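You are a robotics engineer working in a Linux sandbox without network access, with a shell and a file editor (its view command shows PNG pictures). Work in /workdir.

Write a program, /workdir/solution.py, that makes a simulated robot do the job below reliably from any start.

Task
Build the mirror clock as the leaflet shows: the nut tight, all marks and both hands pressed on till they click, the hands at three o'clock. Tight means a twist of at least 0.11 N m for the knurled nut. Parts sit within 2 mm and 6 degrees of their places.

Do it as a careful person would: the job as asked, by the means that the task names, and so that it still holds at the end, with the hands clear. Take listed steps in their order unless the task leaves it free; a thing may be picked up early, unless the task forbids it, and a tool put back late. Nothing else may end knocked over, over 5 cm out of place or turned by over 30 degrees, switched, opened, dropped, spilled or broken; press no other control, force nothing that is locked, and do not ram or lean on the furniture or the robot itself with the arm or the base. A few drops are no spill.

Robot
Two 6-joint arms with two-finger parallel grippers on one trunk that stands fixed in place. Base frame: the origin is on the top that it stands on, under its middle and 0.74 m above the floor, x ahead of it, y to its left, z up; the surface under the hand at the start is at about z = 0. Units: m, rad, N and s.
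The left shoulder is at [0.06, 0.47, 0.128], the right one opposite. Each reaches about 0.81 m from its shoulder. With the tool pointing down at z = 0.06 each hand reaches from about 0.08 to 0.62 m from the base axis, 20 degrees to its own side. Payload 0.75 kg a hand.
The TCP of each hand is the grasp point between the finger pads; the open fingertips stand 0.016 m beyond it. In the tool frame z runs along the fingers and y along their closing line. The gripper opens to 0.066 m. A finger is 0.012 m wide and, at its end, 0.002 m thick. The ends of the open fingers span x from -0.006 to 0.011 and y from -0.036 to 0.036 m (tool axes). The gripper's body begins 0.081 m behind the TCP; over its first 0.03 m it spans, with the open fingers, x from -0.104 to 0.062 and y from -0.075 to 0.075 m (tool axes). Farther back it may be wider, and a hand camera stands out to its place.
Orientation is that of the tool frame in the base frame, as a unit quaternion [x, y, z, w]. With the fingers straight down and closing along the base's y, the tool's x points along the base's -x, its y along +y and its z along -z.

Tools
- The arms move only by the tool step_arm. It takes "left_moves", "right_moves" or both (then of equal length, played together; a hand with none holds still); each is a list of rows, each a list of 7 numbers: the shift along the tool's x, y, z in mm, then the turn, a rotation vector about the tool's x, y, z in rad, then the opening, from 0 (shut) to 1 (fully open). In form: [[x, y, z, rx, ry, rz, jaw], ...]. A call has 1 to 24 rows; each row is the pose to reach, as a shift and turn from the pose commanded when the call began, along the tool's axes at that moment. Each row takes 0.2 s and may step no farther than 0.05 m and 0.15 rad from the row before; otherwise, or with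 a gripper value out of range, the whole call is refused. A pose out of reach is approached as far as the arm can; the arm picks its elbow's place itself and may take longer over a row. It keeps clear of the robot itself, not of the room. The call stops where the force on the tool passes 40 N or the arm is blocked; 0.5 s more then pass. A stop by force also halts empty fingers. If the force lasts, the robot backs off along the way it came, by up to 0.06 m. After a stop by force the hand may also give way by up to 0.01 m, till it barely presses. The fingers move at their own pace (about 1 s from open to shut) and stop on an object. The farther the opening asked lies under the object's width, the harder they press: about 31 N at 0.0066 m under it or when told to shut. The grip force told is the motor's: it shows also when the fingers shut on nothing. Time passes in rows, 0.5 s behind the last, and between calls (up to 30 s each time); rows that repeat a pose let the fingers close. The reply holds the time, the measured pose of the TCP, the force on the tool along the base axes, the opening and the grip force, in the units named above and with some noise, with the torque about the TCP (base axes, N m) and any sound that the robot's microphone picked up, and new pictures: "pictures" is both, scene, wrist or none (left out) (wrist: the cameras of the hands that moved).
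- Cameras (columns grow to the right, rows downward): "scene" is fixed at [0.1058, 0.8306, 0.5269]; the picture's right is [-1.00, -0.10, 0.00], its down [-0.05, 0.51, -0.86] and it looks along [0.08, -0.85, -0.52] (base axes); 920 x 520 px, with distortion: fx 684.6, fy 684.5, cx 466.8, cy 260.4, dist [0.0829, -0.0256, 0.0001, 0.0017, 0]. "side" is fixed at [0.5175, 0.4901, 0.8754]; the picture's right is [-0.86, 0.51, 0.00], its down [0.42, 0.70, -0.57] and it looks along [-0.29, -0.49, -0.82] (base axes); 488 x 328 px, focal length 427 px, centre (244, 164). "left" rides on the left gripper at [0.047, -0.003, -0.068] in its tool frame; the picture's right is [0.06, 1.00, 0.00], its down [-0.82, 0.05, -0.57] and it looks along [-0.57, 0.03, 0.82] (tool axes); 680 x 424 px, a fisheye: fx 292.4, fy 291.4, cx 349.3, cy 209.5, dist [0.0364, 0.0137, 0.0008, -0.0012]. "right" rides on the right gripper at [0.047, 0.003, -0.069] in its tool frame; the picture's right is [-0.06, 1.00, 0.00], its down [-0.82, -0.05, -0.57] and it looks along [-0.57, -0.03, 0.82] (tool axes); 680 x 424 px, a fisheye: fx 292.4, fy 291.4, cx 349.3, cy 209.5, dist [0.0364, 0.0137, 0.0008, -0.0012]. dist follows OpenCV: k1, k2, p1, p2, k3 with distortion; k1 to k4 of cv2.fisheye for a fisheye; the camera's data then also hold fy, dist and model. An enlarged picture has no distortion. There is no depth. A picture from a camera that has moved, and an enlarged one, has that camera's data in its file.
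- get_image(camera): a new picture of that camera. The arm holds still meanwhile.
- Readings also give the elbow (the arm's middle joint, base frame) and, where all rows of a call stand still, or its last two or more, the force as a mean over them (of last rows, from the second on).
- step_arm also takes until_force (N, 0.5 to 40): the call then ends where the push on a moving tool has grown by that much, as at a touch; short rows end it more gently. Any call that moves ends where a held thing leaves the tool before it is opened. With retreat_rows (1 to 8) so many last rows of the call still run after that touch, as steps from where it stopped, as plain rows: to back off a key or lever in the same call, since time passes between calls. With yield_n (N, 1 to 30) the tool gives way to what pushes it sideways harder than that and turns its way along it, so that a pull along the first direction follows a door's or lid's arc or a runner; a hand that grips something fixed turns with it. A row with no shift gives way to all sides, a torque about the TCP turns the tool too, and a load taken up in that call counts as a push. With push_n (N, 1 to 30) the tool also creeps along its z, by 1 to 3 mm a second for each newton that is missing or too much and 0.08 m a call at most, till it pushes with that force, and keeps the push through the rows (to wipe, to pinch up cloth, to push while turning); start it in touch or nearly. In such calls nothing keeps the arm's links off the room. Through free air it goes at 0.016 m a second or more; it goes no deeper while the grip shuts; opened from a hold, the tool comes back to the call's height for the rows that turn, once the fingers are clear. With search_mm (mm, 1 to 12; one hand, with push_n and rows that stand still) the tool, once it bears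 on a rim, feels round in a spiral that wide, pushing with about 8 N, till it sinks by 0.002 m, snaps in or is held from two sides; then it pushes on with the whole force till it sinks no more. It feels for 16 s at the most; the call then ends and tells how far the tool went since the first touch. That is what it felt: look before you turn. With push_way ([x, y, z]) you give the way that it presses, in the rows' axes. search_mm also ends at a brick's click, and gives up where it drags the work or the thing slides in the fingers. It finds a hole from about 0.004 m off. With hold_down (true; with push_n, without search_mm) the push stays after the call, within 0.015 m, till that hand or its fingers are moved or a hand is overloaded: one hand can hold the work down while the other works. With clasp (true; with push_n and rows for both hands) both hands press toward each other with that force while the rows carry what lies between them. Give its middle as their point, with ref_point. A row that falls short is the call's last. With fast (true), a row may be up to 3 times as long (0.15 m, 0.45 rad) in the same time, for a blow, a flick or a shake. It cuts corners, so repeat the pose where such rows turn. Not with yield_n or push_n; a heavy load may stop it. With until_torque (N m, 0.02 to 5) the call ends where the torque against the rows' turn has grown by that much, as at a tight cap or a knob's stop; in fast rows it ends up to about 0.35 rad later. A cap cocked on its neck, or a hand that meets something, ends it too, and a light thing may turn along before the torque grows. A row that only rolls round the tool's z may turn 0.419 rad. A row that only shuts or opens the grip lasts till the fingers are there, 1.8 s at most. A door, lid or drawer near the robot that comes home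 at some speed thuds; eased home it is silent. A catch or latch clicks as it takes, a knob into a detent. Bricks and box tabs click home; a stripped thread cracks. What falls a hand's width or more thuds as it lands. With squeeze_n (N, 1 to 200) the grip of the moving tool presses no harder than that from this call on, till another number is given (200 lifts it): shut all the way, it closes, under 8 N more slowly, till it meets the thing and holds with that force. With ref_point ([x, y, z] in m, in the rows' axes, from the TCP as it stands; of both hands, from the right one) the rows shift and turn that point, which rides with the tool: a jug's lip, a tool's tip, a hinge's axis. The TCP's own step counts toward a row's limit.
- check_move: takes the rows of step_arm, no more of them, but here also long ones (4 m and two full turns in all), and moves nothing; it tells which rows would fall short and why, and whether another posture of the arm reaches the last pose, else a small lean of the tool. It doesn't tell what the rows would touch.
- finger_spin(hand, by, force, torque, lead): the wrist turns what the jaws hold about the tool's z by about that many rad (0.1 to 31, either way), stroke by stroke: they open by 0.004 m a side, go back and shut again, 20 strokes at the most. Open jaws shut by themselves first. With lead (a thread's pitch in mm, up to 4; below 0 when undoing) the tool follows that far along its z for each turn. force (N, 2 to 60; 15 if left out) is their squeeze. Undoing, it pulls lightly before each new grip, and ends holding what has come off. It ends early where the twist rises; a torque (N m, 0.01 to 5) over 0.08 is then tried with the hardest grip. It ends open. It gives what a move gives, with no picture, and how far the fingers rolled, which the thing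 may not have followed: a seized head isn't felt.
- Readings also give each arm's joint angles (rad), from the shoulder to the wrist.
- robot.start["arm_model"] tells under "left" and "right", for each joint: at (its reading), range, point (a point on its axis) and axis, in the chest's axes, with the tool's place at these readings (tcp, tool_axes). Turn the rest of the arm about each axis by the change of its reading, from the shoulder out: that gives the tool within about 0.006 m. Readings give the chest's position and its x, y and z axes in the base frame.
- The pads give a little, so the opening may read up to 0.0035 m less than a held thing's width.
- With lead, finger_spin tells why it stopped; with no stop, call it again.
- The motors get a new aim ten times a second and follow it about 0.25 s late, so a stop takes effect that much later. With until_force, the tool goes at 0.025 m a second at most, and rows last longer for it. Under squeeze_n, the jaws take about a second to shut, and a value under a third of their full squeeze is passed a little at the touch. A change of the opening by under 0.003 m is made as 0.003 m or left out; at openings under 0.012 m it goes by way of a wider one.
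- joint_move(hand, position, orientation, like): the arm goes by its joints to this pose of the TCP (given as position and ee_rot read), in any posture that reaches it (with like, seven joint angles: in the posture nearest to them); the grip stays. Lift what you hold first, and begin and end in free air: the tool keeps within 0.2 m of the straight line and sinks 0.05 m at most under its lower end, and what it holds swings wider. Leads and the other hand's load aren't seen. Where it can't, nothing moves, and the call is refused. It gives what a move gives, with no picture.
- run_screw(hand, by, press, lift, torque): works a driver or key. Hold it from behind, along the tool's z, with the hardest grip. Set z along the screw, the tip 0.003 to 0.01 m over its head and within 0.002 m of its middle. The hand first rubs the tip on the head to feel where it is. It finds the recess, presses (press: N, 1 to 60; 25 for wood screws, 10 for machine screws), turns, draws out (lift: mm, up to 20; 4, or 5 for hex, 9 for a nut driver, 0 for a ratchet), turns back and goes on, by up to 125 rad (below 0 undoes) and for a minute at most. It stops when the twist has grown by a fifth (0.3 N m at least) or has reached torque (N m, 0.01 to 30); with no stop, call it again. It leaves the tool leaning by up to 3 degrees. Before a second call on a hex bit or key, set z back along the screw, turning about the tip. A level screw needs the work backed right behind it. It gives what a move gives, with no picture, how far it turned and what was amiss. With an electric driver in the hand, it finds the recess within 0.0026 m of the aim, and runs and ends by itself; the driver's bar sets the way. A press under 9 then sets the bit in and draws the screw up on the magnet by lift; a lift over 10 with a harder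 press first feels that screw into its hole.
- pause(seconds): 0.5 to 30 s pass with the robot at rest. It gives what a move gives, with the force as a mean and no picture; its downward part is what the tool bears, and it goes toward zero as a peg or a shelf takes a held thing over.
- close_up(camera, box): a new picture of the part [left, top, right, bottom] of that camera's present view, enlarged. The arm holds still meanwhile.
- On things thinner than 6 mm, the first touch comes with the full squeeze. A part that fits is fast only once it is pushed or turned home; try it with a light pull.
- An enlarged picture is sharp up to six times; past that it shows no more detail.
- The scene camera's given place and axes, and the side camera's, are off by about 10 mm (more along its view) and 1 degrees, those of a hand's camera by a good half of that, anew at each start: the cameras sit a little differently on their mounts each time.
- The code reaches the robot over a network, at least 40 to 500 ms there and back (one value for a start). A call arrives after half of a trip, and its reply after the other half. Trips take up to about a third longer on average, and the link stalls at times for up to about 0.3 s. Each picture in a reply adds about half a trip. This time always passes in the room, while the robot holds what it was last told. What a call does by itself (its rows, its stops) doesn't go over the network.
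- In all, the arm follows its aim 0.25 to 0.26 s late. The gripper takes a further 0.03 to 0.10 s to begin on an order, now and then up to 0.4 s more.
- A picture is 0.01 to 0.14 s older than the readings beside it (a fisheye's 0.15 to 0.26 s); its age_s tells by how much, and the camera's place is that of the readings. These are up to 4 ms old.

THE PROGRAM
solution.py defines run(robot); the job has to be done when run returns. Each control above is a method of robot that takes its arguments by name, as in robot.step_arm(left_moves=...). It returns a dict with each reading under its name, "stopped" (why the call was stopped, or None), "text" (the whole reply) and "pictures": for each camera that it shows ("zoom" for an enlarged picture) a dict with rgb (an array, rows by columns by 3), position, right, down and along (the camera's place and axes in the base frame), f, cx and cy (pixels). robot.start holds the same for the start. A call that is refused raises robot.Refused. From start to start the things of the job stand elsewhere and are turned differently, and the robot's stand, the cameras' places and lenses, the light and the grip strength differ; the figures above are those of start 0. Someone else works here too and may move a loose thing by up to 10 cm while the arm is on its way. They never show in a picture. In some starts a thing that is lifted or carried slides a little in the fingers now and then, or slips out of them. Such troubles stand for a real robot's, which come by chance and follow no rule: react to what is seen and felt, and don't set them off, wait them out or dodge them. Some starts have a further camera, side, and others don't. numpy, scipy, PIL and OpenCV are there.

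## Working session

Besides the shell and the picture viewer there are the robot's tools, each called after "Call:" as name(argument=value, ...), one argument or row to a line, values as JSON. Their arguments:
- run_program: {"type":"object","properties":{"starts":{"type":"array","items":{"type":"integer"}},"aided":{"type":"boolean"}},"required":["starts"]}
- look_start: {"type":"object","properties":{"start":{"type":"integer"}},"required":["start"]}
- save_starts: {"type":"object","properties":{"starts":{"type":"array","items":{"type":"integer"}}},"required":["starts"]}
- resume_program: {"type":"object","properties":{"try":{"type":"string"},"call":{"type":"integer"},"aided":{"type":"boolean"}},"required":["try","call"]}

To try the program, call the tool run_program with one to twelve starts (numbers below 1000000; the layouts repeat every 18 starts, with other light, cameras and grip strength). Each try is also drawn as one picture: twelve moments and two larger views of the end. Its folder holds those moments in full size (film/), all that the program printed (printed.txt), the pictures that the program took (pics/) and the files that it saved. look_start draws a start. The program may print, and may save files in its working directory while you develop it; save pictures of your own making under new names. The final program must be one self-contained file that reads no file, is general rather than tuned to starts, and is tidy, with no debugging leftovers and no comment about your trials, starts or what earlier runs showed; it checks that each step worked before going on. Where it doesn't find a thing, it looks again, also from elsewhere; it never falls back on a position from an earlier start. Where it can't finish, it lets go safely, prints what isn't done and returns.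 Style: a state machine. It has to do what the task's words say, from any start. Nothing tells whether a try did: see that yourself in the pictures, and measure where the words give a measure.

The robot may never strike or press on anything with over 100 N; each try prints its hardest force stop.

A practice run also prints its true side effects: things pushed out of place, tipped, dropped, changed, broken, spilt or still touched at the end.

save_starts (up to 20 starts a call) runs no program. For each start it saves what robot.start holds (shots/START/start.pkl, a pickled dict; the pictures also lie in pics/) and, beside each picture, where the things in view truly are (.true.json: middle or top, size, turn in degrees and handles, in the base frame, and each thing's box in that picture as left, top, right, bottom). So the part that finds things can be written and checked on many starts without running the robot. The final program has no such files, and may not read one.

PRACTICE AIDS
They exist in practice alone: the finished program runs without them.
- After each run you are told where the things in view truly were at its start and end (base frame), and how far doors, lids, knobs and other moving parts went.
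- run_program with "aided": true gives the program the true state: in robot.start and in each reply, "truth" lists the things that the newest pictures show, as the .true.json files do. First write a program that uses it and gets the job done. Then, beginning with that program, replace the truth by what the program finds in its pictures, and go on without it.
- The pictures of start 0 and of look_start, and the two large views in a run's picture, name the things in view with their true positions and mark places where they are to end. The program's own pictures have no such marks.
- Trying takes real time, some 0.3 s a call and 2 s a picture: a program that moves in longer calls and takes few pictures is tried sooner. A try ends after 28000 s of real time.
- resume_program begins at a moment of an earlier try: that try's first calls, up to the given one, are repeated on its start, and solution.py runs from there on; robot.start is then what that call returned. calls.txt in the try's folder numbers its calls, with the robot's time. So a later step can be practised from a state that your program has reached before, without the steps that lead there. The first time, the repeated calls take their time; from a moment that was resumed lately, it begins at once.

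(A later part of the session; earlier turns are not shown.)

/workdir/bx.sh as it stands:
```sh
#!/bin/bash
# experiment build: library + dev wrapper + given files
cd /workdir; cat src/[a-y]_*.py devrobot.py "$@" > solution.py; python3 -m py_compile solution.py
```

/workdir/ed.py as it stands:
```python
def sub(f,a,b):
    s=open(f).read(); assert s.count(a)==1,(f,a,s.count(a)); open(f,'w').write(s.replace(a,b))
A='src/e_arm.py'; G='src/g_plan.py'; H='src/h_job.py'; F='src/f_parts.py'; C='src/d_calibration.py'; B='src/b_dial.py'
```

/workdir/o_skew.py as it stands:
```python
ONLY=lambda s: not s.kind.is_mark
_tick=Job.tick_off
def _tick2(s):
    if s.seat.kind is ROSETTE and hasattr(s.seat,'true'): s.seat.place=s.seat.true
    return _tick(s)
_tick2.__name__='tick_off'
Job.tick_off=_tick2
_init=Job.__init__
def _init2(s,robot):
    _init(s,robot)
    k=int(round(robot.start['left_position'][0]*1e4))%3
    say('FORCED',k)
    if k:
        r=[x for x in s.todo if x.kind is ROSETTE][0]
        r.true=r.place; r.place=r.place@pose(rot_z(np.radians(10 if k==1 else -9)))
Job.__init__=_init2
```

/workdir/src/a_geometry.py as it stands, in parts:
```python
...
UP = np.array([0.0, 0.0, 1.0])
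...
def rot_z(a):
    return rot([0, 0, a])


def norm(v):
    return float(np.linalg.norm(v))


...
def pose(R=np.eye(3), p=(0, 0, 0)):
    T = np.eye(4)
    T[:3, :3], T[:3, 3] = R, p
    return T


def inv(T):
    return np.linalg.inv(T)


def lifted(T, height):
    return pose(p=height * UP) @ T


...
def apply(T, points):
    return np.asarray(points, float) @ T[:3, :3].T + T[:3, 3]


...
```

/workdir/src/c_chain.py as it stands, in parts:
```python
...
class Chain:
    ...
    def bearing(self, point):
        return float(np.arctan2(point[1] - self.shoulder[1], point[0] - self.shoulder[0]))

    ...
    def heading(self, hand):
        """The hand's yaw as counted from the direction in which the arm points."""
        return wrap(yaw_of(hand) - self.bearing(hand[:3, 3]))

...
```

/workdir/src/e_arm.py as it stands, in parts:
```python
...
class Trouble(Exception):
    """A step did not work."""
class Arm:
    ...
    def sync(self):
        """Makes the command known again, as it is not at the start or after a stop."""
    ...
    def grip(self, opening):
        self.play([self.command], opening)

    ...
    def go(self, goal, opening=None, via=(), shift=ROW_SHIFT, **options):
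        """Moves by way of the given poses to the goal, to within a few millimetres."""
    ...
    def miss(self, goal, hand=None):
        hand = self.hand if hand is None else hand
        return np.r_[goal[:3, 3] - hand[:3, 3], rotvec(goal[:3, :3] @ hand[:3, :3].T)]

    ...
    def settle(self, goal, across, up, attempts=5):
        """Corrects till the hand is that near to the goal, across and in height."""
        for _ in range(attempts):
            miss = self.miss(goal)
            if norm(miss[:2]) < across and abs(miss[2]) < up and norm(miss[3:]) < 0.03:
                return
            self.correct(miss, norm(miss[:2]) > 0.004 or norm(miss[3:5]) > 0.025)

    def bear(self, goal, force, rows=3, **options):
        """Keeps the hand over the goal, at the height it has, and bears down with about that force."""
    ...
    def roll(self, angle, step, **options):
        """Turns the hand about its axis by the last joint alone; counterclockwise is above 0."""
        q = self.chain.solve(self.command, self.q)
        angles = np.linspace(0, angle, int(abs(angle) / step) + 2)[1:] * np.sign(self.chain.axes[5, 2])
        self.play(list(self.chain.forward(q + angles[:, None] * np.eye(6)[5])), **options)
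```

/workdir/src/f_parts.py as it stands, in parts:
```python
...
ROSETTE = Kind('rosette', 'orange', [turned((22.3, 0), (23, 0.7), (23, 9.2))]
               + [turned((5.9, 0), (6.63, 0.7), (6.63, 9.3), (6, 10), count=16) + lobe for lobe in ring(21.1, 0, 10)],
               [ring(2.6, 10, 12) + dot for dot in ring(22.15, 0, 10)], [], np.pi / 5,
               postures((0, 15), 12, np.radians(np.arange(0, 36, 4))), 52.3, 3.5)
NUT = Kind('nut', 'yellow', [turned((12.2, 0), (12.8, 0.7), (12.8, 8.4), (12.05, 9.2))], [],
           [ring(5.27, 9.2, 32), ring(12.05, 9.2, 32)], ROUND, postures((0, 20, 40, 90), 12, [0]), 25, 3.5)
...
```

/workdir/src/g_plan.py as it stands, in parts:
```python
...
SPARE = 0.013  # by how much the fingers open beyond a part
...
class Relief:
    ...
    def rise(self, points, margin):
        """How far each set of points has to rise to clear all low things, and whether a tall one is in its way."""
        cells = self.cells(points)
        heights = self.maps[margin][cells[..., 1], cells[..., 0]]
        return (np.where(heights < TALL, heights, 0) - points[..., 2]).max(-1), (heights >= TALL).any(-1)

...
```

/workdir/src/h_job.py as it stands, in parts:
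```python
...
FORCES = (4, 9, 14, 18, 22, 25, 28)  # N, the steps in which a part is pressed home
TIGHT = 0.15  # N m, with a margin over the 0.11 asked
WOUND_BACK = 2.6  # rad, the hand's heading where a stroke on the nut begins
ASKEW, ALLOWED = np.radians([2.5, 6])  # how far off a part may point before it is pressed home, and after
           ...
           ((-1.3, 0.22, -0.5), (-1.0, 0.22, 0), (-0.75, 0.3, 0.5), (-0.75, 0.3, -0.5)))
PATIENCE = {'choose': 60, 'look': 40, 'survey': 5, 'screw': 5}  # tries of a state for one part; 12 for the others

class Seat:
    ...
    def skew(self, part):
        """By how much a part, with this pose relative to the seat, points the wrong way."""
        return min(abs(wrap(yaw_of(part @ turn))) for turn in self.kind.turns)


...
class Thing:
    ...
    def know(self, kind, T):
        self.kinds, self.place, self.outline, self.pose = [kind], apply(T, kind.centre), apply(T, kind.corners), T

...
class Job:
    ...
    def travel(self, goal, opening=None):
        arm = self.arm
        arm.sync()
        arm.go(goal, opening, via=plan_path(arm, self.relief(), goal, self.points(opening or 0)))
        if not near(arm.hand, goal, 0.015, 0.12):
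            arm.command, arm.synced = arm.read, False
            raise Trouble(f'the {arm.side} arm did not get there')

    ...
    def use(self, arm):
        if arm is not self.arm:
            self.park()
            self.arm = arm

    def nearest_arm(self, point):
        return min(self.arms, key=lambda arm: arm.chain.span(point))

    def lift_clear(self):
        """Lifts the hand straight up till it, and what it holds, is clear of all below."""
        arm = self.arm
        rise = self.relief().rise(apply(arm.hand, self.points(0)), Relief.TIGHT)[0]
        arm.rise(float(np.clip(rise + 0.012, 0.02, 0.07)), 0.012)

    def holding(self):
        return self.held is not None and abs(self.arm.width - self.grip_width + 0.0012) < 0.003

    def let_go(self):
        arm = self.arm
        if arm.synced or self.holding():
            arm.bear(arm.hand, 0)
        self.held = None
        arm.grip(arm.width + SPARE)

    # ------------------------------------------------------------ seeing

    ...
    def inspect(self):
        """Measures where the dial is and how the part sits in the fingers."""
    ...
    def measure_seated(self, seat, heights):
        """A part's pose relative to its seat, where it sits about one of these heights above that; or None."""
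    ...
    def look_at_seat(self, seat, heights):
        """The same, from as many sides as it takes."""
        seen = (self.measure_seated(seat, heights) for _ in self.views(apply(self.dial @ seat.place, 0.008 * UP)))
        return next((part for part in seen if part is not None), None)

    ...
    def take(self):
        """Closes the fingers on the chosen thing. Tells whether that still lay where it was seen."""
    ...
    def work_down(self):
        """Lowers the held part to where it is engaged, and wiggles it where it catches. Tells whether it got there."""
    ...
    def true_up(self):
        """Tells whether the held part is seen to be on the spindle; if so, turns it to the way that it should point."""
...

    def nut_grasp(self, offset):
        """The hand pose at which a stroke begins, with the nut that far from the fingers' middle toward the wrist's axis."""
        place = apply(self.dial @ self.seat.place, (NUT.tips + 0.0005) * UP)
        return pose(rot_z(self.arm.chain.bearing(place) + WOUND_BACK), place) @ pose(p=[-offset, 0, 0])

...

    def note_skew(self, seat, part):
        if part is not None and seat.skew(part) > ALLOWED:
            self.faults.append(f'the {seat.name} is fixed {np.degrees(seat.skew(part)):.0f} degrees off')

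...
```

```bash
cd /workdir && sed -n 549,585p runs/020_start12/log.txt | cut -c1-260; echo; sed -n 331,441p runs/020_start15/log.txt | grep -v -E 'get_image|close_up' | cut -c1-220
```

```text
== screw r nut t540 call374 w1643
  [375 step_ r t542 w1647 n7]  [210.5 -12.9  75.1] F [2.5, 10.8, -1.4] w 0.064 0.1  
   roll q5 -2.602 torque [-0.05, 0.04, -0.1]
  [376 step_ r t544 w1649 n3]  [208.8 -18.2  79.8] F [4.2, 13.4, -0.6] w 0.0381 0.1  
  [378 get_image pic75]
dial [210.5, -19.3, 36.6] t0.3 y8.2
  [379 close_up pic76]
measure nut s0.90 [210.5, -19.5, 46.8] t0.3 y12.9 guess-off [-0.0, -0.2, -5.8, -1.4, 6.8, 81.5]
seated [0.0, -0.2, 0.2] t0.4 y4.7
  [380 step_ r t546 w1657 n2]  [208.5 -19.7  70. ] F [2.4, 6.7, 1.0] w 0.0381 0.1  
   settled off [-0.5, -0.1, -0.8, -0.3, -0.0, 1.5]
  [381 step_ r t548 w1659 n2]  [209.1 -18.9  67.5] F [0.9, 3.2, 1.2] w 0.0381 0.0  
  [382 step_ r t548 w1661 n2]  [209.3 -19.   66.9] F [1.8, 3.7, 2.0] w 0.0381 0.2  
  [383 step_ r t550 w1663 n2]  [209.4 -21.5  62.7] F [1.3, 6.2, 1.1] w 0.0381 0.0  
  [384 step_ r t551 w1665 n2]  [207.7 -19.8  66. ] F [-3.1, -6.4, -1.7] w 0.0381 0.0  
  [385 step_ r t552 w1667 n2]  [209.  -20.1  66.4] F [-2.0, -8.9, -1.4] w 0.0381 0.0  
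   settled off [0.1, -0.4, 0.6, 5.7, -4.1, -2.6]
  [386 step_ r t553 w1672 n1]  [208.8 -19.4  66.8] F [-1.2, -2.2, -0.2] w 0.0238 33.6  
  [387 step_ r t554 w1679 n3]  [208.8 -19.4  66.6] F [-1.7, -5.3, 5.9] w 0.0238 33.3  
   bear 4 off [-0.1, 0.3, 1.0, 3.1, -3.0, -0.0]
  [388 step_ r t556 w1687 n24] {'until_torque': 0.07} [211.8 -18.7  62. ] F [1.5, 2.9, -2.6] w 0.0 25.4 stopped in row 4 (right hand): the force on the tool passed its limit  
   roll q5 -2.417 torque [-0.07, 0.12, -0.13]
  [389 step_ r t557 w1689 n1]  [212.  -18.7  62.3] F [0.4, 1.2, -3.9] w 0.013 0.1  
  [390 step_ r t558 w1692 n4]  [212.7 -16.1  84.7] F [0.1, 1.1, -5.1] w 0.013 0.1  
  [391 joint r t559 w1693 n0] {'like': [1.241, 0.461, 0.0, 1.401, 0.014, 1.255, -2.423]} [213.5 -15.2  85.2] F [1.6, 4.2, 0.5] w 0.013 0.1  
  [392 step_ r t560 w1695 n1]  [213.3 -15.6  85.2] F [2.0, 5.5, 1.6] w 0.013 0.1  
   roll q5 -2.595 torque [-0.09, 0.12, -0.14]
  [393 step_ r t561 w1697 n3]  [211.  -19.   81.4] F [1.2, 3.8, 2.5] w 0.0381 0.0  
  [395 get_image pic77]
dial [194.5, -39.6, 36.6] t0.4 y2.8
  [396 close_up pic78]
measure nut s0.89 [194.6, -39.7, 47.2] t0.5 y0.9 guess-off [0.1, -0.2, 0.4, -3.7, 2.0, -32.2]
seated [0.1, -0.2, 0.6] t0.2 y-1.8
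  [397 step_ r t565 w1708 n4]  [192.8 -42.9  70. ] F [4.6, 10.2, -1.3] w 0.0381 0.1  
  [398 step_ r t566 w1710 n2]  [190.7 -41.5  70.3] F [-1.3, -3.4, -3.9] w 0.0381 0.0  
   settled off [-1.2, -0.6, -1.0, 1.8, 11.9, 0.4]
  [399 step_ r t567 w1712 n2]  [190.9 -40.5  67.7] F [1.3, 5.3, 2.1] w 0.0381 0.0  

seated [-0.0, -0.3, 1.2] t0.2 y1.7
  [226 step_ r t388 w1032 n2]  [257.7 -16.6  71.9] F [1.9, 5.7, 2.2] w 0.0369 0.1  
   settled off [0.1, 0.9, 0.6, 7.1, -1.9, 1.6]
  [227 step_ r t389 w1034 n2]  [258.1 -17.   67. ] F [2.0, 5.9, 1.4] w 0.0369 0.0  
   settled off [0.6, 0.6, 0.8, 10.9, -6.9, -3.1]
  [228 step_ r t390 w1037 n1]  [257.4 -17.7  66.5] F [0.9, -0.1, 1.3] w 0.0239 33.0  
  [229 step_ r t392 w1043 n3]  [257.4 -17.7  66.5] F [-2.9, -6.4, 5.2] w 0.0239 32.7  
   bear 4 off [-0.2, -0.2, 1.5, 5.7, -4.4, -3.1]
  [230 step_ r t399 w1073 n24] {'until_torque': 0.07} [258. -16.  66.] F [-1.6, -3.3, 4.0] w 0.0239 33.3  
  [231 step_ r t405 w1109 n24] {'until_torque': 0.07} [259.5 -17.1  66. ] F [-0.4, -1.8, 4.7] w 0.0239 32.4  
  [232 step_ r t409 w1138 n18] {'until_torque': 0.07} [258.6 -18.   65.7] F [-1.0, -4.7, 5.9] w 0.0239 32.8  
   roll q5 2.56 torque [0.13, -0.08, 0.14]
  [233 step_ r t410 w1148 n3]  [258.2 -18.8  66. ] F [-4.3, -9.4, -3.6] w 0.0239 33.1  
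   bear 0 off [-0.4, -0.9, 0.3, -4.4, 1.1, -1.2]
  [234 step_ r t412 w1153 n1]  [258.  -18.4  66.1] F [-3.1, -4.2, -2.0] w 0.0369 0.0  
  [235 step_ r t413 w1154 n2]  [258.1 -18.2  73.9] F [-1.1, -1.8, -4.8] w 0.0369 0.0  
  [236 step_ r t417 w1161 n14]  [258.6 -17.8  75.2] F [-0.6, 0.3, -2.9] w 0.0369 0.0  
   roll q5 -2.628 torque [0.13, 0.02, -0.13]
  [237 step_ r t418 w1162 n1]  [258.7 -17.7  75.4] F [4.6, 7.8, -1.4] w 0.0369 0.1  
dial [257.6, -17.9, 36.8] t0.3 y1.3
measure nut s0.88 [257.6, -18.1, 47.1] t0.8 y2.5 guess-off [0.0, -0.2, -0.9, -6.3, 7.0, 20.9]
seated [0.0, -0.2, 0.3] t0.5 y1.2
  [241 step_ r t421 w1172 n2]  [258.5 -17.   71. ] F [2.0, 5.7, 1.7] w 0.0369 0.2  
  [242 step_ r t423 w1175 n2]  [257.6 -18.7  70.7] F [-1.8, -1.4, -1.6] w 0.0369 0.0  
   settled off [0.2, 0.1, 0.3, -8.0, 5.6, -2.0]
  [243 step_ r t424 w1177 n2]  [257.7 -18.2  66.1] F [2.0, 3.8, 1.8] w 0.0369 0.2  
   settled off [0.3, 0.7, 0.7, -2.4, 1.2, 0.2]
  [244 step_ r t425 w1181 n1]  [257.6 -18.2  66. ] F [1.8, 3.1, 2.4] w 0.0239 32.7  
  [245 step_ r t427 w1187 n3]  [257.7 -18.3  66. ] F [1.9, 4.9, 7.8] w 0.0239 33.0  
   bear 4 off [0.3, 0.6, 0.9, -0.4, 1.9, 0.2]
  [246 step_ r t434 w1219 n24] {'until_torque': 0.07} [257.6 -17.8  65.7] F [-0.6, -1.0, -0.3] w 0.0239 33.2 stopped in row 19 (right hand): the torque grew by the amount asked; t 
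   roll q5 -1.223 torque [0.03, -0.07, -0.17]
  [247 step_ r t436 w1224 n3]  [257.6 -17.7  65.7] F [4.4, 10.7, -5.4] w 0.0239 32.5  
   bear 0 off [0.0, 0.1, 0.0, 0.0, -0.0, 4.5]
  [248 step_ r t437 w1227 n1]  [258.1 -17.   69.3] F [2.7, 7.1, -3.5] w 0.0369 0.2  
  [249 step_ r t438 w1229 n3]  [258.1 -16.4  86. ] F [0.1, 0.5, -4.9] w 0.0369 0.1  
  [250 joint r t439 w1231 n0] {'like': [1.166, 0.525, 0.0, 1.286, -0.016, 1.321, -1.234]} [257.9 -16.8  86.3] F [0.6, 2.1, 0.9] w 0.0369 0.1  
  [251 step_ r t441 w1234 n4]  [258.2 -16.5  86.3] F [3.2, 7.0, 0.6] w 0.0369 0.1  
   roll q5 -2.618 torque [0.02, 0.09, -0.12]
  [252 step_ r t443 w1237 n3]  [256.7 -20.3  82.2] F [0.9, 0.6, 3.9] w 0.0369 0.0  
dial [257.5, -17.8, 36.6] t0.3 y1.4
measure nut s0.88 [257.4, -18.0, 46.9] t0.5 y-4.0 guess-off [-0.0, -0.2, -0.0, -2.6, 7.1, -93.8]
seated [-0.0, -0.2, 0.3] t0.4 y-5.4
  [256 step_ r t447 w1246 n2]  [255.6 -22.3  67.4] F [3.3, 7.4, 0.0] w 0.0369 0.1  
  [257 step_ r t448 w1248 n2]  [254.8 -21.6  68.2] F [-1.2, -3.5, -2.9] w 0.0369 0.1  
  [258 step_ r t449 w1250 n2]  [256.4 -18.5  71.2] F [-3.0, -5.4, -2.0] w 0.0369 0.2  
  [259 step_ r t450 w1252 n2]  [257.1 -20.2  71. ] F [-4.9, -11.9, -0.8] w 0.0369 0.1  
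   settled off [1.1, -0.6, 0.8, -1.7, -0.6, 1.9]
  [260 step_ r t452 w1254 n2]  [256.2 -21.5  64.4] F [3.6, 7.1, 1.2] w 0.0369 0.1  
  [261 step_ r t453 w1256 n2]  [254.8 -19.4  64.1] F [-0.8, 0.2, -0.6] w 0.0369 0.2  
  [262 step_ r t454 w1259 n2]  [255.4 -19.7  64.5] F [-0.7, -1.5, -2.2] w 0.0369 0.1  
   settled off [-0.6, 0.1, -0.7, 11.6, 3.6, 3.2]
  [263 step_ r t456 w1263 n1]  [255.9 -19.8  64.7] F [-0.2, -0.3, 0.9] w 0.0242 33.3  
  [264 step_ r t457 w1270 n3]  [255.8 -20.1  64.6] F [-3.4, -4.7, 5.8] w 0.0242 33.0  
   bear 4 off [-0.2, -0.3, -0.3, 7.8, 2.3, 3.3]
  [265 step_ r t464 w1303 n16] {'until_torque': 0.15} [253.  -18.9  62.8] F [3.4, 7.6, 9.5] w 0.0242 33.2  
   roll q5 -2.046 torque [-0.08, -0.01, 0.4]
  [266 step_ r t465 w1311 n3]  [253.  -18.9  62.9] F [0.9, 4.2, 1.3] w 0.0242 33.8  
   bear 0 off [0.0, -0.0, 0.1, -0.0, 0.0, -2.0]
  [267 step_ r t467 w1315 n1]  [252.9 -18.9  62.9] F [2.5, 4.5, 0.2] w 0.0372 0.0  
  [268 step_ r t468 w1318 n2]  [252.2 -21.4  67.7] F [0.6, 0.4, -4.5] w 0.0372 0.1  
  [269 step_ r t469 w1321 n2]  [252.8 -19.9  70.2] F [0.8, 0.4, -5.1] w 0.0372 0.1  
   roll q5 -2.62 torque [0.04, 0.05, -0.14]
  [270 step_ r t470 w1324 n3]  [255.  -20.   75.1] F [0.3, 3.9, -1.4] w 0.0372 0.0  
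dial [257.4, -18.7, 36.7] t0.3 y1.3
measure nut s0.88 [257.4, -18.8, 47.1] t0.5 y-4.2 guess-off [-0.0, -0.2, -0.9, 0.5, 8.3, -95.2]
seated [-0.0, -0.2, 0.3] t0.5 y-5.5
  [274 step_ r t474 w1335 n2]  [256.3 -18.8  70.6] F [2.2, 5.1, 2.2] w 0.0372 0.1  
   settled off [-0.8, 1.0, 0.2, 6.5, -6.4, 2.5]
  [275 step_ r t476 w1337 n2]  [256.7 -20.1  64.8] F [2.9, 7.8, 1.1] w 0.0372 0.0  
   settled off [-0.3, -0.4, -0.5, 5.8, -10.8, 2.1]
  [276 step_ r t477 w1342 n1]  [256.4 -20.3  63.9] F [2.9, 9.2, 1.1] w 0.0239 33.3  
  [277 step_ r t478 w1349 n3]  [256.5 -20.6  63.9] F [-2.4, -4.8, 7.3] w 0.0239 33.0  
   bear 4 off [-0.6, -1.0, -1.1, -2.4, -5.1, 2.2]
  [278 step_ r t480 w1355 n24] {'until_torque': 0.07} [256.4 -20.6  63.5] F [0.9, 0.2, 0.7] w 0.0239 32.8 stopped in row 3 (right hand): the torque grew by the amount asked; th 
   roll q5 -2.611 torque [0.05, -0.11, -0.23]
  [279 step_ r t481 w1362 n3]  [256.4 -20.7  63.6] F [2.5, 5.7, -6.3] w 0.0239 33.2  
   bear 0 off [-0.0, -0.1, 0.1, -1.9, -0.6, 4.4]
  [280 step_ r t482 w1367 n1]  [256.6 -19.9  65.2] F [0.0, -0.4, -5.3] w 0.0369 0.0  
  [281 step_ r t484 w1370 n3]  [257.3 -18.3  82.2] F [0.0, 1.8, -5.4] w 0.0369 0.1  
  [282 joint r t485 w1372 n0] {'like': [1.168, 0.524, 0.0, 1.306, -0.023, 1.307, -2.62]} [258.1 -18.4  82.7] F [-0.4, -0.8, 0.4] w 0.0369 0.1  
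  [283 step_ r t486 w1374 n1]  [257.9 -18.3  82.7] F [1.6, 4.0, 1.0] w 0.0369 0.0  
   roll q5 -2.625 torque [-0.12, -0.07, -0.09]
  [284 step_ r t487 w1376 n1]  [255.7 -20.3  81.3] F [-4.8, -9.4, -1.1] w 0.0369 0.0  
dial [257.4, -19.8, 36.8] t0.3 y1.3
measure nut s0.88 [257.4, -20.1, 47.2] t0.4 y-0.7 guess-off [0.0, -0.3, 0.1, -0.6, 3.1, -33.9]
seated [0.0, -0.3, 0.4] t0.2 y-1.9
  [288 step_ r t491 w1386 n2]  [255.7 -22.1  70.6] F [2.5, 6.7, 0.8] w 0.0369 0.1  
   settled off [-0.2, -0.4, 0.1, 6.5, -6.3, -1.2]
  [289 step_ r t492 w1388 n2]  [256.4 -22.6  63.8] F [3.7, 7.9, 0.8] w 0.0369 0.0  
  [290 step_ r t493 w1391 n2]  [256.  -22.4  65.2] F [-1.7, -5.0, -3.6] w 0.0369 0.0  
   settled off [0.2, -0.6, -0.3, 14.7, -12.1, 0.9]
  [291 step_ r t495 w1396 n1]  [256.  -21.3  66.5] F [-2.2, -6.1, -1.4] w 0.0239 32.5  
  [292 step_ r t496 w1403 n3]  [255.4 -21.9  66.3] F [-2.7, -7.7, 4.9] w 0.0239 33.0  
   bear 4 off [-0.5, -0.2, 1.2, 3.3, -3.2, 1.2]
  [293 step_ r t498 w1409 n16] {'until_torque': 0.15} [255.4 -21.9  66.2] F [-0.3, -0.8, -1.1] w 0.0239 32.6 stopped in row 3 (right hand): the torque grew by the amount asked; th 
   roll q5 -2.608 torque [0.08, -0.16, -0.19]
  [294 step_ r t499 w1416 n3]  [255.2 -22.4  66.5] F [-1.2, -2.3, -8.3] w 0.0239 32.2  
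   bear 0 off [-0.3, -0.5, 0.3, -3.0, 3.3, 3.9]
  [295 step_ r t500 w1420 n1]  [256.3 -20.6  70.3] F [2.2, 4.1, -3.4] w 0.0369 0.1  
  [296 step_ r t502 w1423 n3]  [256.7 -19.2  87.2] F [0.3, 2.9, -4.6] w 0.0369 0.0  
  [297 joint r t503 w1426 n0] {'like': [1.168, 0.513, 0.0, 1.304, -0.021, 1.314, -2.621]} [257.4 -18.   87.8] F [1.4, 4.2, -0.3] w 0.0369 0.0  
== straighten r nut t503 call297 w1426
```

```bash
cd /workdir && sed -n 48,100p runs/020_start13/log.txt | grep -v -E 'get_image|close_up' | cut -c1-200; echo; sed -n 150,200p runs/020_start14/log.txt | grep -v -E 'get_image|close_up' | cut -c1-200
```

```text
glance r1[345,-216] r1[164,50] r1[166,-278] g1[284,-327] g1[218,-230] y1[397,-290] y2[348,-297] y2[272,-257] y2[232,-320] things 16
  [56 step_ r t88 w194 n10]  [ 261.  -352.2  210.4] F [7.1, 4.5, 2.5] w 0.066 0.0  
glance r1[343,-215] g1[217,-229] g1[283,-324] y1[393,-289] y2[348,-296] y2[272,-256] y2[231,-317] things 16
== choose r  t88 call58 w197
  grasp l c4.1 [421.2, 194.4, 12.5] t5.7 y-36.0 head0.02 w0.0523 held [-0.6, -0.0, -3.5] t5.7 y36.0
  no grasp
  [59 step_ r t92 w202 n12]  [ 316.3 -466.6  186.1] F [6.2, 0.5, 2.7] w 0.066 0.0  
== look l rosette t92 call59 w202 at [421.0, 194.6, 14.0]
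  [60 step_ l t95 w210 n15]  [410.3 204.6  79.8] F [1.8, -1.1, 3.0] w 0.066 0.0  
glance o1[428,204] things 16
recognise rosette s0.95 [425.8, 204.3, 10.8] t0.4 y2.8
== pick l rosette t95 call63 w215
  grasp l c4.1 [426.0, 204.2, 14.3] t5.7 y-33.2 head0.05 w0.0523 held [-0.6, 0.0, -3.5] t5.3 y36.0
  [64 step_ l t99 w220 n4]  [423.1 210.9  44.6] F [-0.7, 1.0, 2.1] w 0.066 0.0  
  [65 step_ l t100 w223 n2]  [423.  211.3  37.3] F [5.4, -3.4, 0.5] w 0.066 0.0  
   settled off [0.5, 0.1, -0.6, -8.9, -18.4, -0.9]
  [66 step_ l t101 w224 n2]  [423.1 210.3  27. ] F [-8.7, 5.2, 0.5] w 0.066 0.0  
   settled off [-0.5, -0.1, -0.1, -2.1, 2.3, -3.1]
  [67 step_ l t102 w227 n1]  [424.1 209.7  27. ] F [-5.6, 4.3, 1.4] w 0.0 24.3  
!! pick Trouble('the fingers did not close on the part')
rosette, pick: the fingers did not close on the part
== recover l rosette t102 call67 w227
  [68 step_ l t104 w230 n1]  [424.5 210.   26.9] F [1.9, 0.0, 1.6] w 0.013 0.1  
  [69 step_ l t105 w232 n3]  [423.8 210.6  43.8] F [2.1, -1.7, -4.1] w 0.013 0.1  
  [70 step_ l t107 w237 n9]  [420.6 220.6 133.5] F [-4.5, 2.1, -4.0] w 0.0655 0.0  
glance r1[157,56] o1[359,183] g1[249,179] w1[412,116] things 17
  [73 step_ l t112 w245 n13]  [414.4 211.6 135.4] F [-0.9, 1.4, -1.7] w 0.0655 0.0  
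glance w1[413,117] things 17
== choose l rosette t112 call75 w249
  grasp l c4.3 [426.0, 204.4, 14.3] t5.7 y2.8 head0.68 w0.0523 held [-0.6, 0.0, -3.5] t5.5 y-0.0
  no grasp
== look l rosette t112 call75 w249 at [425.7, 204.4, 15.8]
  [76 step_ l t115 w253 n7]  [414.9 214.4  84.4] F [1.7, -1.6, 4.1] w 0.0655 0.0  
glance  things 17
recognise rosette s0.03 [426.8, 204.9, 7.9] t0.0 y3.1
  [80 step_ l t120 w264 n15]  [431.1 228.6  78.2] F [-8.3, 4.5, 0.4] w 0.0655 0.1  
glance r1[270,264] o1[361,177] y1[92,151] w1[411,112] things 17
recognise rosette s0.03 [423.1, 204.2, 8.0] t0.0 y5.7
  [84 step_ l t125 w276 n9]  [419.2 222.8 135.6] F [-4.6, 3.6, -4.6] w 0.0655 0.1  
glance o1[359,184] g1[249,178] g1[208,212] w1[412,116] things 16
  [87 step_ l t129 w285 n13]  [413.2 214.2 137.7] F [-5.3, 4.6, -2.9] w 0.0655 0.2  

glance r1[220,-185] g1[229,-110] y2[168,-266] y2[278,-187] things 19
recognise yellow mark s0.87 [174.1, -265.4, 11.0] t89.7 y178.6
== choose r nut t177 call118 w403
  no grasp
  grasp r c3.7 [360.3, -271.9, 12.9] t5.7 y30.0 head-0.06 w0.025 held [-0.6, -0.0, -3.5] t5.7 y-30.0
== look r nut t177 call118 w403 at [360.1, -272.1, 14.0]
  [119 step_ r t186 w414 n24]  [ 320.  -272.6  105. ] F [-6.3, -5.0, -1.4] w 0.0659 0.0  
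  [120 step_ r t188 w417 n5]  [ 349.1 -278.5   81.6] F [0.8, 0.4, 3.6] w 0.0659 0.0  
glance r1[322,-124] y1[435,-150] y2[360,-271] y2[276,-186] things 19
recognise nut s0.85 [359.7, -270.2, 9.4] t0.3 y7.3
== pick r nut t188 call123 w423
  grasp r c3.7 [359.9, -270.0, 12.9] t5.7 y37.3 head0.06 w0.025 held [-0.6, -0.0, -3.5] t5.5 y-30.0
  [124 step_ r t192 w427 n4]  [ 357.3 -272.    46.2] F [2.0, 2.6, 3.6] w 0.038 0.0  
  [125 step_ r t193 w429 n2]  [ 356.4 -273.    39.4] F [5.4, 2.8, 1.2] w 0.038 0.1  
   settled off [0.4, -0.1, 0.7, 12.4, -25.6, -5.0]
  [126 step_ r t194 w430 n2]  [ 357.8 -271.2   27.7] F [-8.2, -2.8, -0.8] w 0.038 0.1  
   settled off [0.7, 0.9, -0.1, 4.4, -3.3, 3.3]
  [127 step_ r t196 w432 n1]  [ 359.2 -271.3   28. ] F [-4.0, -2.0, 1.2] w 0.0 25.6  
!! pick Trouble('the fingers did not close on the part')
nut, pick: the fingers did not close on the part
== recover r nut t196 call127 w432
  [128 step_ r t198 w435 n1]  [ 359.2 -270.5   27.8] F [-0.7, -0.2, 0.3] w 0.013 0.0  
  [129 step_ r t199 w437 n3]  [ 358.2 -271.4   45.5] F [0.5, 0.5, -5.8] w 0.013 0.1  
  [130 step_ r t202 w442 n9]  [ 348.8 -273.8  134.7] F [0.1, -0.9, -5.0] w 0.0659 0.1  
glance r1[326,-127] y2[408,-122] y2[348,-204] things 20
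  [133 step_ r t207 w450 n13]  [ 354.6 -280.4  135.9] F [-0.9, -0.2, -2.4] w 0.0659 0.1  
glance r1[325,-124] r1[216,-183] g1[270,-277] y1[429,-136] y2[348,-203] y2[166,-264] things 20
== choose r nut t207 call135 w453
  no grasp
  grasp r c3.7 [348.1, -203.8, 12.9] t5.7 y40.0 head-0.05 w0.025 held [-0.6, 0.0, -3.5] t5.7 y-40.0
== look r nut t207 call135 w453 at [347.9, -204.0, 14.0]
  [136 step_ r t211 w458 n8]  [ 340.5 -214.7   81.6] F [2.1, -0.5, 4.1] w 0.0659 0.0  
glance g1[225,-113] y1[430,-137] y2[348,-205] y2[275,-189] things 20
recognise nut s0.84 [347.4, -205.5, 9.4] t0.3 y2.7
== pick r nut t211 call139 w464
  grasp r c3.7 [347.6, -205.3, 12.9] t5.7 y42.7 head0.00 w0.025 held [-0.6, 0.0, -3.5] t5.4 y-40.0
  [140 step_ r t216 w468 n3]  [ 345.9 -208.4   46.4] F [1.4, 0.6, 2.6] w 0.038 0.0  
  [141 step_ r t217 w470 n2]  [ 344.6 -209.4   38. ] F [4.0, 3.6, 1.2] w 0.038 0.0  
   settled off [0.4, -0.7, -0.7, 20.7, -19.8, -0.9]
  [142 step_ r t218 w472 n2]  [ 344.2 -208.9   27. ] F [-5.8, -6.6, 0.2] w 0.038 0.0  
   settled off [-1.1, -1.3, -0.8, -1.2, 4.0, -1.7]
  [143 step_ r t219 w475 n1]  [ 344.5 -208.4   27.2] F [-5.4, -6.3, 0.8] w 0.0241 33.4  
  [144 step_ r t221 w478 n3]  [ 343.2 -209.4   43.7] F [-1.2, -0.3, -6.2] w 0.0241 32.5  
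```

```bash
cd /workdir && ls runs/020_start12/pics | sed -n 1,400p | tr '\n' ' ' | cut -c1-1500; sed -n 1,60p src/c_chain.py
```

```text
000_left.json 000_left.png 000_right.json 000_right.png 000_scene.json 000_scene.png 000_side.json 000_side.png 003_left.json 003_left.png 006_right.json 006_right.png 012_right.json 012_right.png 016_right.json 016_right.png 019_right.json 019_right.png 023_right.json 023_right.png 029_left.json 029_left.png 032_left.json 032_left.png 036_left.json 036_left.png 040_left.json 040_left.png 044_left.json 044_left.png 047_left.json 047_left.png 051_left.json 051_left.png 055_left.json 055_left.png 060_right.json 060_right.png 063_right.json 063_right.png 067_right.json 067_right.png 071_right.json 071_right.png 076_left.json 076_left.png 077_zoom.json 077_zoom.png 087_left.json 087_left.png 088_zoom.json 088_zoom.png 105_left.json 105_left.png 106_zoom.json 106_zoom.png 112_left.json 112_left.png 113_zoom.json 113_zoom.png 116_left.json 116_left.png 117_zoom.json 117_zoom.png 122_right.json 122_right.png 123_zoom.json 123_zoom.png 129_right.json 129_right.png 130_zoom.json 130_zoom.png 135_right.json 135_right.png 136_zoom.json 136_zoom.png 148_right.json 148_right.png 149_zoom.json 149_zoom.png 168_right.json 168_right.png 169_zoom.json 169_zoom.png 183_right.json 183_right.png 184_zoom.json 184_zoom.png 198_right.json 198_right.png 199_zoom.json 199_zoom.png 215_right.json 215_right.png 216_zoom.json 216_zoom.png 230_right.json 230_right.png 231_zoom.json 231_zoom.png 245_right.json 245_right.png 246_zoom.json 246_zoom.png 260_right.json 260_right.png 261_zoom.json 261_zoom.pn


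# ---------------------------------------------------------------- arm kinematics
# Hand frame: origin midway between the fingertips, z up along the fingers, y along their closing line,
# x away from the camera. Fingers that point straight down have no tilt in it.

JOINTS = [0, 1, 3, 4, 5, 6]
HAND = pose(DOWN, [0.003, 0, 0.016])
WRIST = np.array([0.003, 0, 0.216])
REACH = 0.597  # from the shoulder to the wrist, with the elbow still a little bent


class Chain:
    """The six turning joints of one arm, from the robot's own model."""

    def __init__(self, start, side):
        model = start['arm_model'][side]
        chest = pose(np.array(start['chest axes']).T, start['chest position'])
        self.at = np.array(model['at'])[JOINTS]
        self.range = np.array(model['range'])[JOINTS]
        self.range[2, 0] = 0.3
        self.points = apply(chest, np.array(model['point'])[JOINTS])
        self.axes = unit(np.array(model['axis'])[JOINTS] @ chest[:3, :3].T)
        u, _, vt = np.linalg.svd(np.array(model['tool_axes']).T)
        self.hand = chest @ pose(u @ vt, model['tcp']) @ HAND
        self.shoulder = self.points[1]
        self.screws = np.zeros((6, 4, 4))
        self.screws[:, :3, :3] = np.cross(np.eye(3), self.axes[:, None])
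        self.screws[:, :3, 3] = np.cross(self.points, self.axes)

    def links(self, q):
        """How each link has moved from the model's posture; q may hold many postures."""
        angle = (np.asarray(q) - self.at)[..., None, None]
        moves = np.eye(4) + np.sin(angle) * self.screws + (1 - np.cos(angle)) * (self.screws @ self.screws)
        for k in range(1, 6):
            moves[..., k, :, :] = moves[..., k - 1, :, :] @ moves[..., k, :, :]
        return moves

    def forward(self, q):
        return self.links(q)[..., 5, :, :] @ self.hand

    def jacobian(self, q):
        moves = self.links(q)
        hand = moves[5] @ self.hand
        axes = np.einsum('kij,kj->ki', moves[:, :3, :3], self.axes)
        points = np.einsum('kij,kj->ki', moves[:, :3, :3], self.points) + moves[:, :3, 3]
        return hand, np.r_[np.cross(axes, hand[:3, 3] - points).T, axes.T]

    def bearing(self, point):
        return float(np.arctan2(point[1] - self.shoulder[1], point[0] - self.shoulder[0]))

    def span(self, point):
        return norm((np.asarray(point) - self.shoulder)[:2])

    def heading(self, hand):
        """The hand's yaw as counted from the direction in which the arm points."""
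        return wrap(yaw_of(hand) - self.bearing(hand[:3, 3]))

    def within_reach(self, hand):
        """The pose, drawn in toward the shoulder as far as the arm needs."""
```

```bash
cd /workdir && cat > v_tmp.py <<'EOF'
from ed import *
s=open(H).read()
a=s.index("    def nut_grasp(self, offset):")
b=s.index("    def note_skew(self, seat, part):")
new='''    def nut_grasp(self, heading, offset):
        """The hand pose that takes the seated nut that far from the fingers' middle, toward the axis that they roll about."""
        place = apply(self.dial @ self.seat.place, (NUT.tips + 0.0005) * UP)
        return pose(rot_z(self.arm.chain.bearing(place) + heading), place) @ pose(p=[-offset, 0, 0])

    def wind_back(self, heading, height):
        """Takes the hand over the nut, which is about that high above its seat. Gives the height as seen."""
        arm, hover = self.arm, lifted(self.nut_grasp(heading, 0.001), height + 0.013)
        if norm(arm.miss(hover)[:3]) < 0.015:
            arm.roll(heading - arm.chain.heading(arm.hand), 0.4)
        self.travel(hover, NUT.width + SPARE)
        nut = self.measure_seated(self.seat, [height, 0.009, 0.001])
        if nut is None:
            raise Trouble('the nut is not seen on the spindle')
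        return nut[2, 3]

    def take_nut(self, heading, height):
        """Closes the fingers on the nut. Near its seat it has to sit in their middle, or it rolls out as it gets tight."""
        arm = self.arm
        for _ in range(4):
            self.goal = self.nut_grasp(heading, 0.002 if height > NEAR_SEAT else 0.0005)
            arm.settle(lifted(self.goal, height + 0.005), 0.0015, 0.002)
            arm.settle(lifted(self.goal, height), 0.0012, 0.0013, 3)
            arm.grip(0)
            self.held, self.grip_width = inv(self.goal) @ self.dial @ self.seat.place, NUT.width
            if height > NEAR_SEAT:
                return
            self.inspect()
            if abs(self.held[0, 3]) < 0.002 and self.held[2, 3] > -0.0065:
                return
            self.let_go()
        raise Trouble('the nut does not sit well between the fingers')

    def stroke(self, height, angle, torque):
        """Takes the nut, turns it and lets it go. Tells whether it held out against that torque."""
        arm = self.arm
        try:
            self.take_nut(-np.sign(angle) * WOUND_BACK, height)
            self.work_down()
            arm.bear(self.goal, 4)
            arm.roll(angle, max(abs(angle) / 23.5, 0.04), until_torque=torque)
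            resisted = 'torque' in str(arm.stopped) and self.holding()
        finally:
            self.let_go()
        arm.rise(0.012, 0.008)
        arm.sync()
        return resisted

    def screw(self):
        """Runs the nut down stroke by stroke, slowly near its seat, and once it is snug tightens it with a short one."""
        self.use(self.nearest_arm(self.dial[:3, 3]))
        height, short_strokes = self.seat.engaged, 0
        for _ in range(24):
            height = self.wind_back(WOUND_BACK, height)
            if short_strokes and height < 0.0012:
                short_strokes -= 1
                if self.stroke(height, -0.3, TIGHT):
                    self.tightened = True
                    return self.straighten
            else:
                short_strokes = 2 * self.stroke(height, -2 * WOUND_BACK if height > NEAR_SEAT else -2.4, SNUG)
        raise Trouble('the nut does not get tight')

    def straighten(self):
        """Makes sure that the rosette has not turned with the nut; else undoes the nut a little and turns the rosette back."""
        nut, rosette = self.seat, self.done[-1]
        part = self.look_at_seat(rosette, [0])
        if part is None or rosette.skew(part) < 0.8 * ALLOWED or self.tries['straighten'] > 3:
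            self.note_skew(rosette, part)
            return self.tick_off
        self.tightened = False
        for _ in range(6):
            if not self.stroke(self.wind_back(-WOUND_BACK, 0), 2, SNUG):
                break
        self.thing.know(ROSETTE, self.dial @ rosette.place @ part)
        self.thing.shunned, self.seat = [], self.done.pop()
        try:
            if self.take():
                self.true_up()
        finally:
            self.done.append(rosette)
            self.seat = nut
            self.let_go()
        self.lift_clear()
        return self.screw

'''
open(H,'w').write(s[:a]+new+s[b:])
sub(H,"TIGHT = 0.15  # N m, with a margin over the 0.11 asked\n","SNUG, TIGHT = 0.07, 0.15  # N m; the latter has a margin over the 0.11 asked\nNEAR_SEAT = 0.0016  # from this height on, the nut may meet its seat in a stroke\n")
sub(H,"""        if arm.synced or self.holding():
            arm.bear(arm.hand, 0)
        self.held = None
        arm.grip(arm.width + SPARE)
""","""        if arm.synced or self.holding():
            with suppress(Trouble):
                arm.bear(arm.hand, 0)
        self.held = None
        arm.grip(arm.width + SPARE)
""")
sub(H,"'survey': 5, 'screw': 5}","'survey': 5, 'screw': 8}")
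EOF
python3 v_tmp.py && ./bx.sh devjob.py o_skew.py && echo ok
```

```text
ok
```

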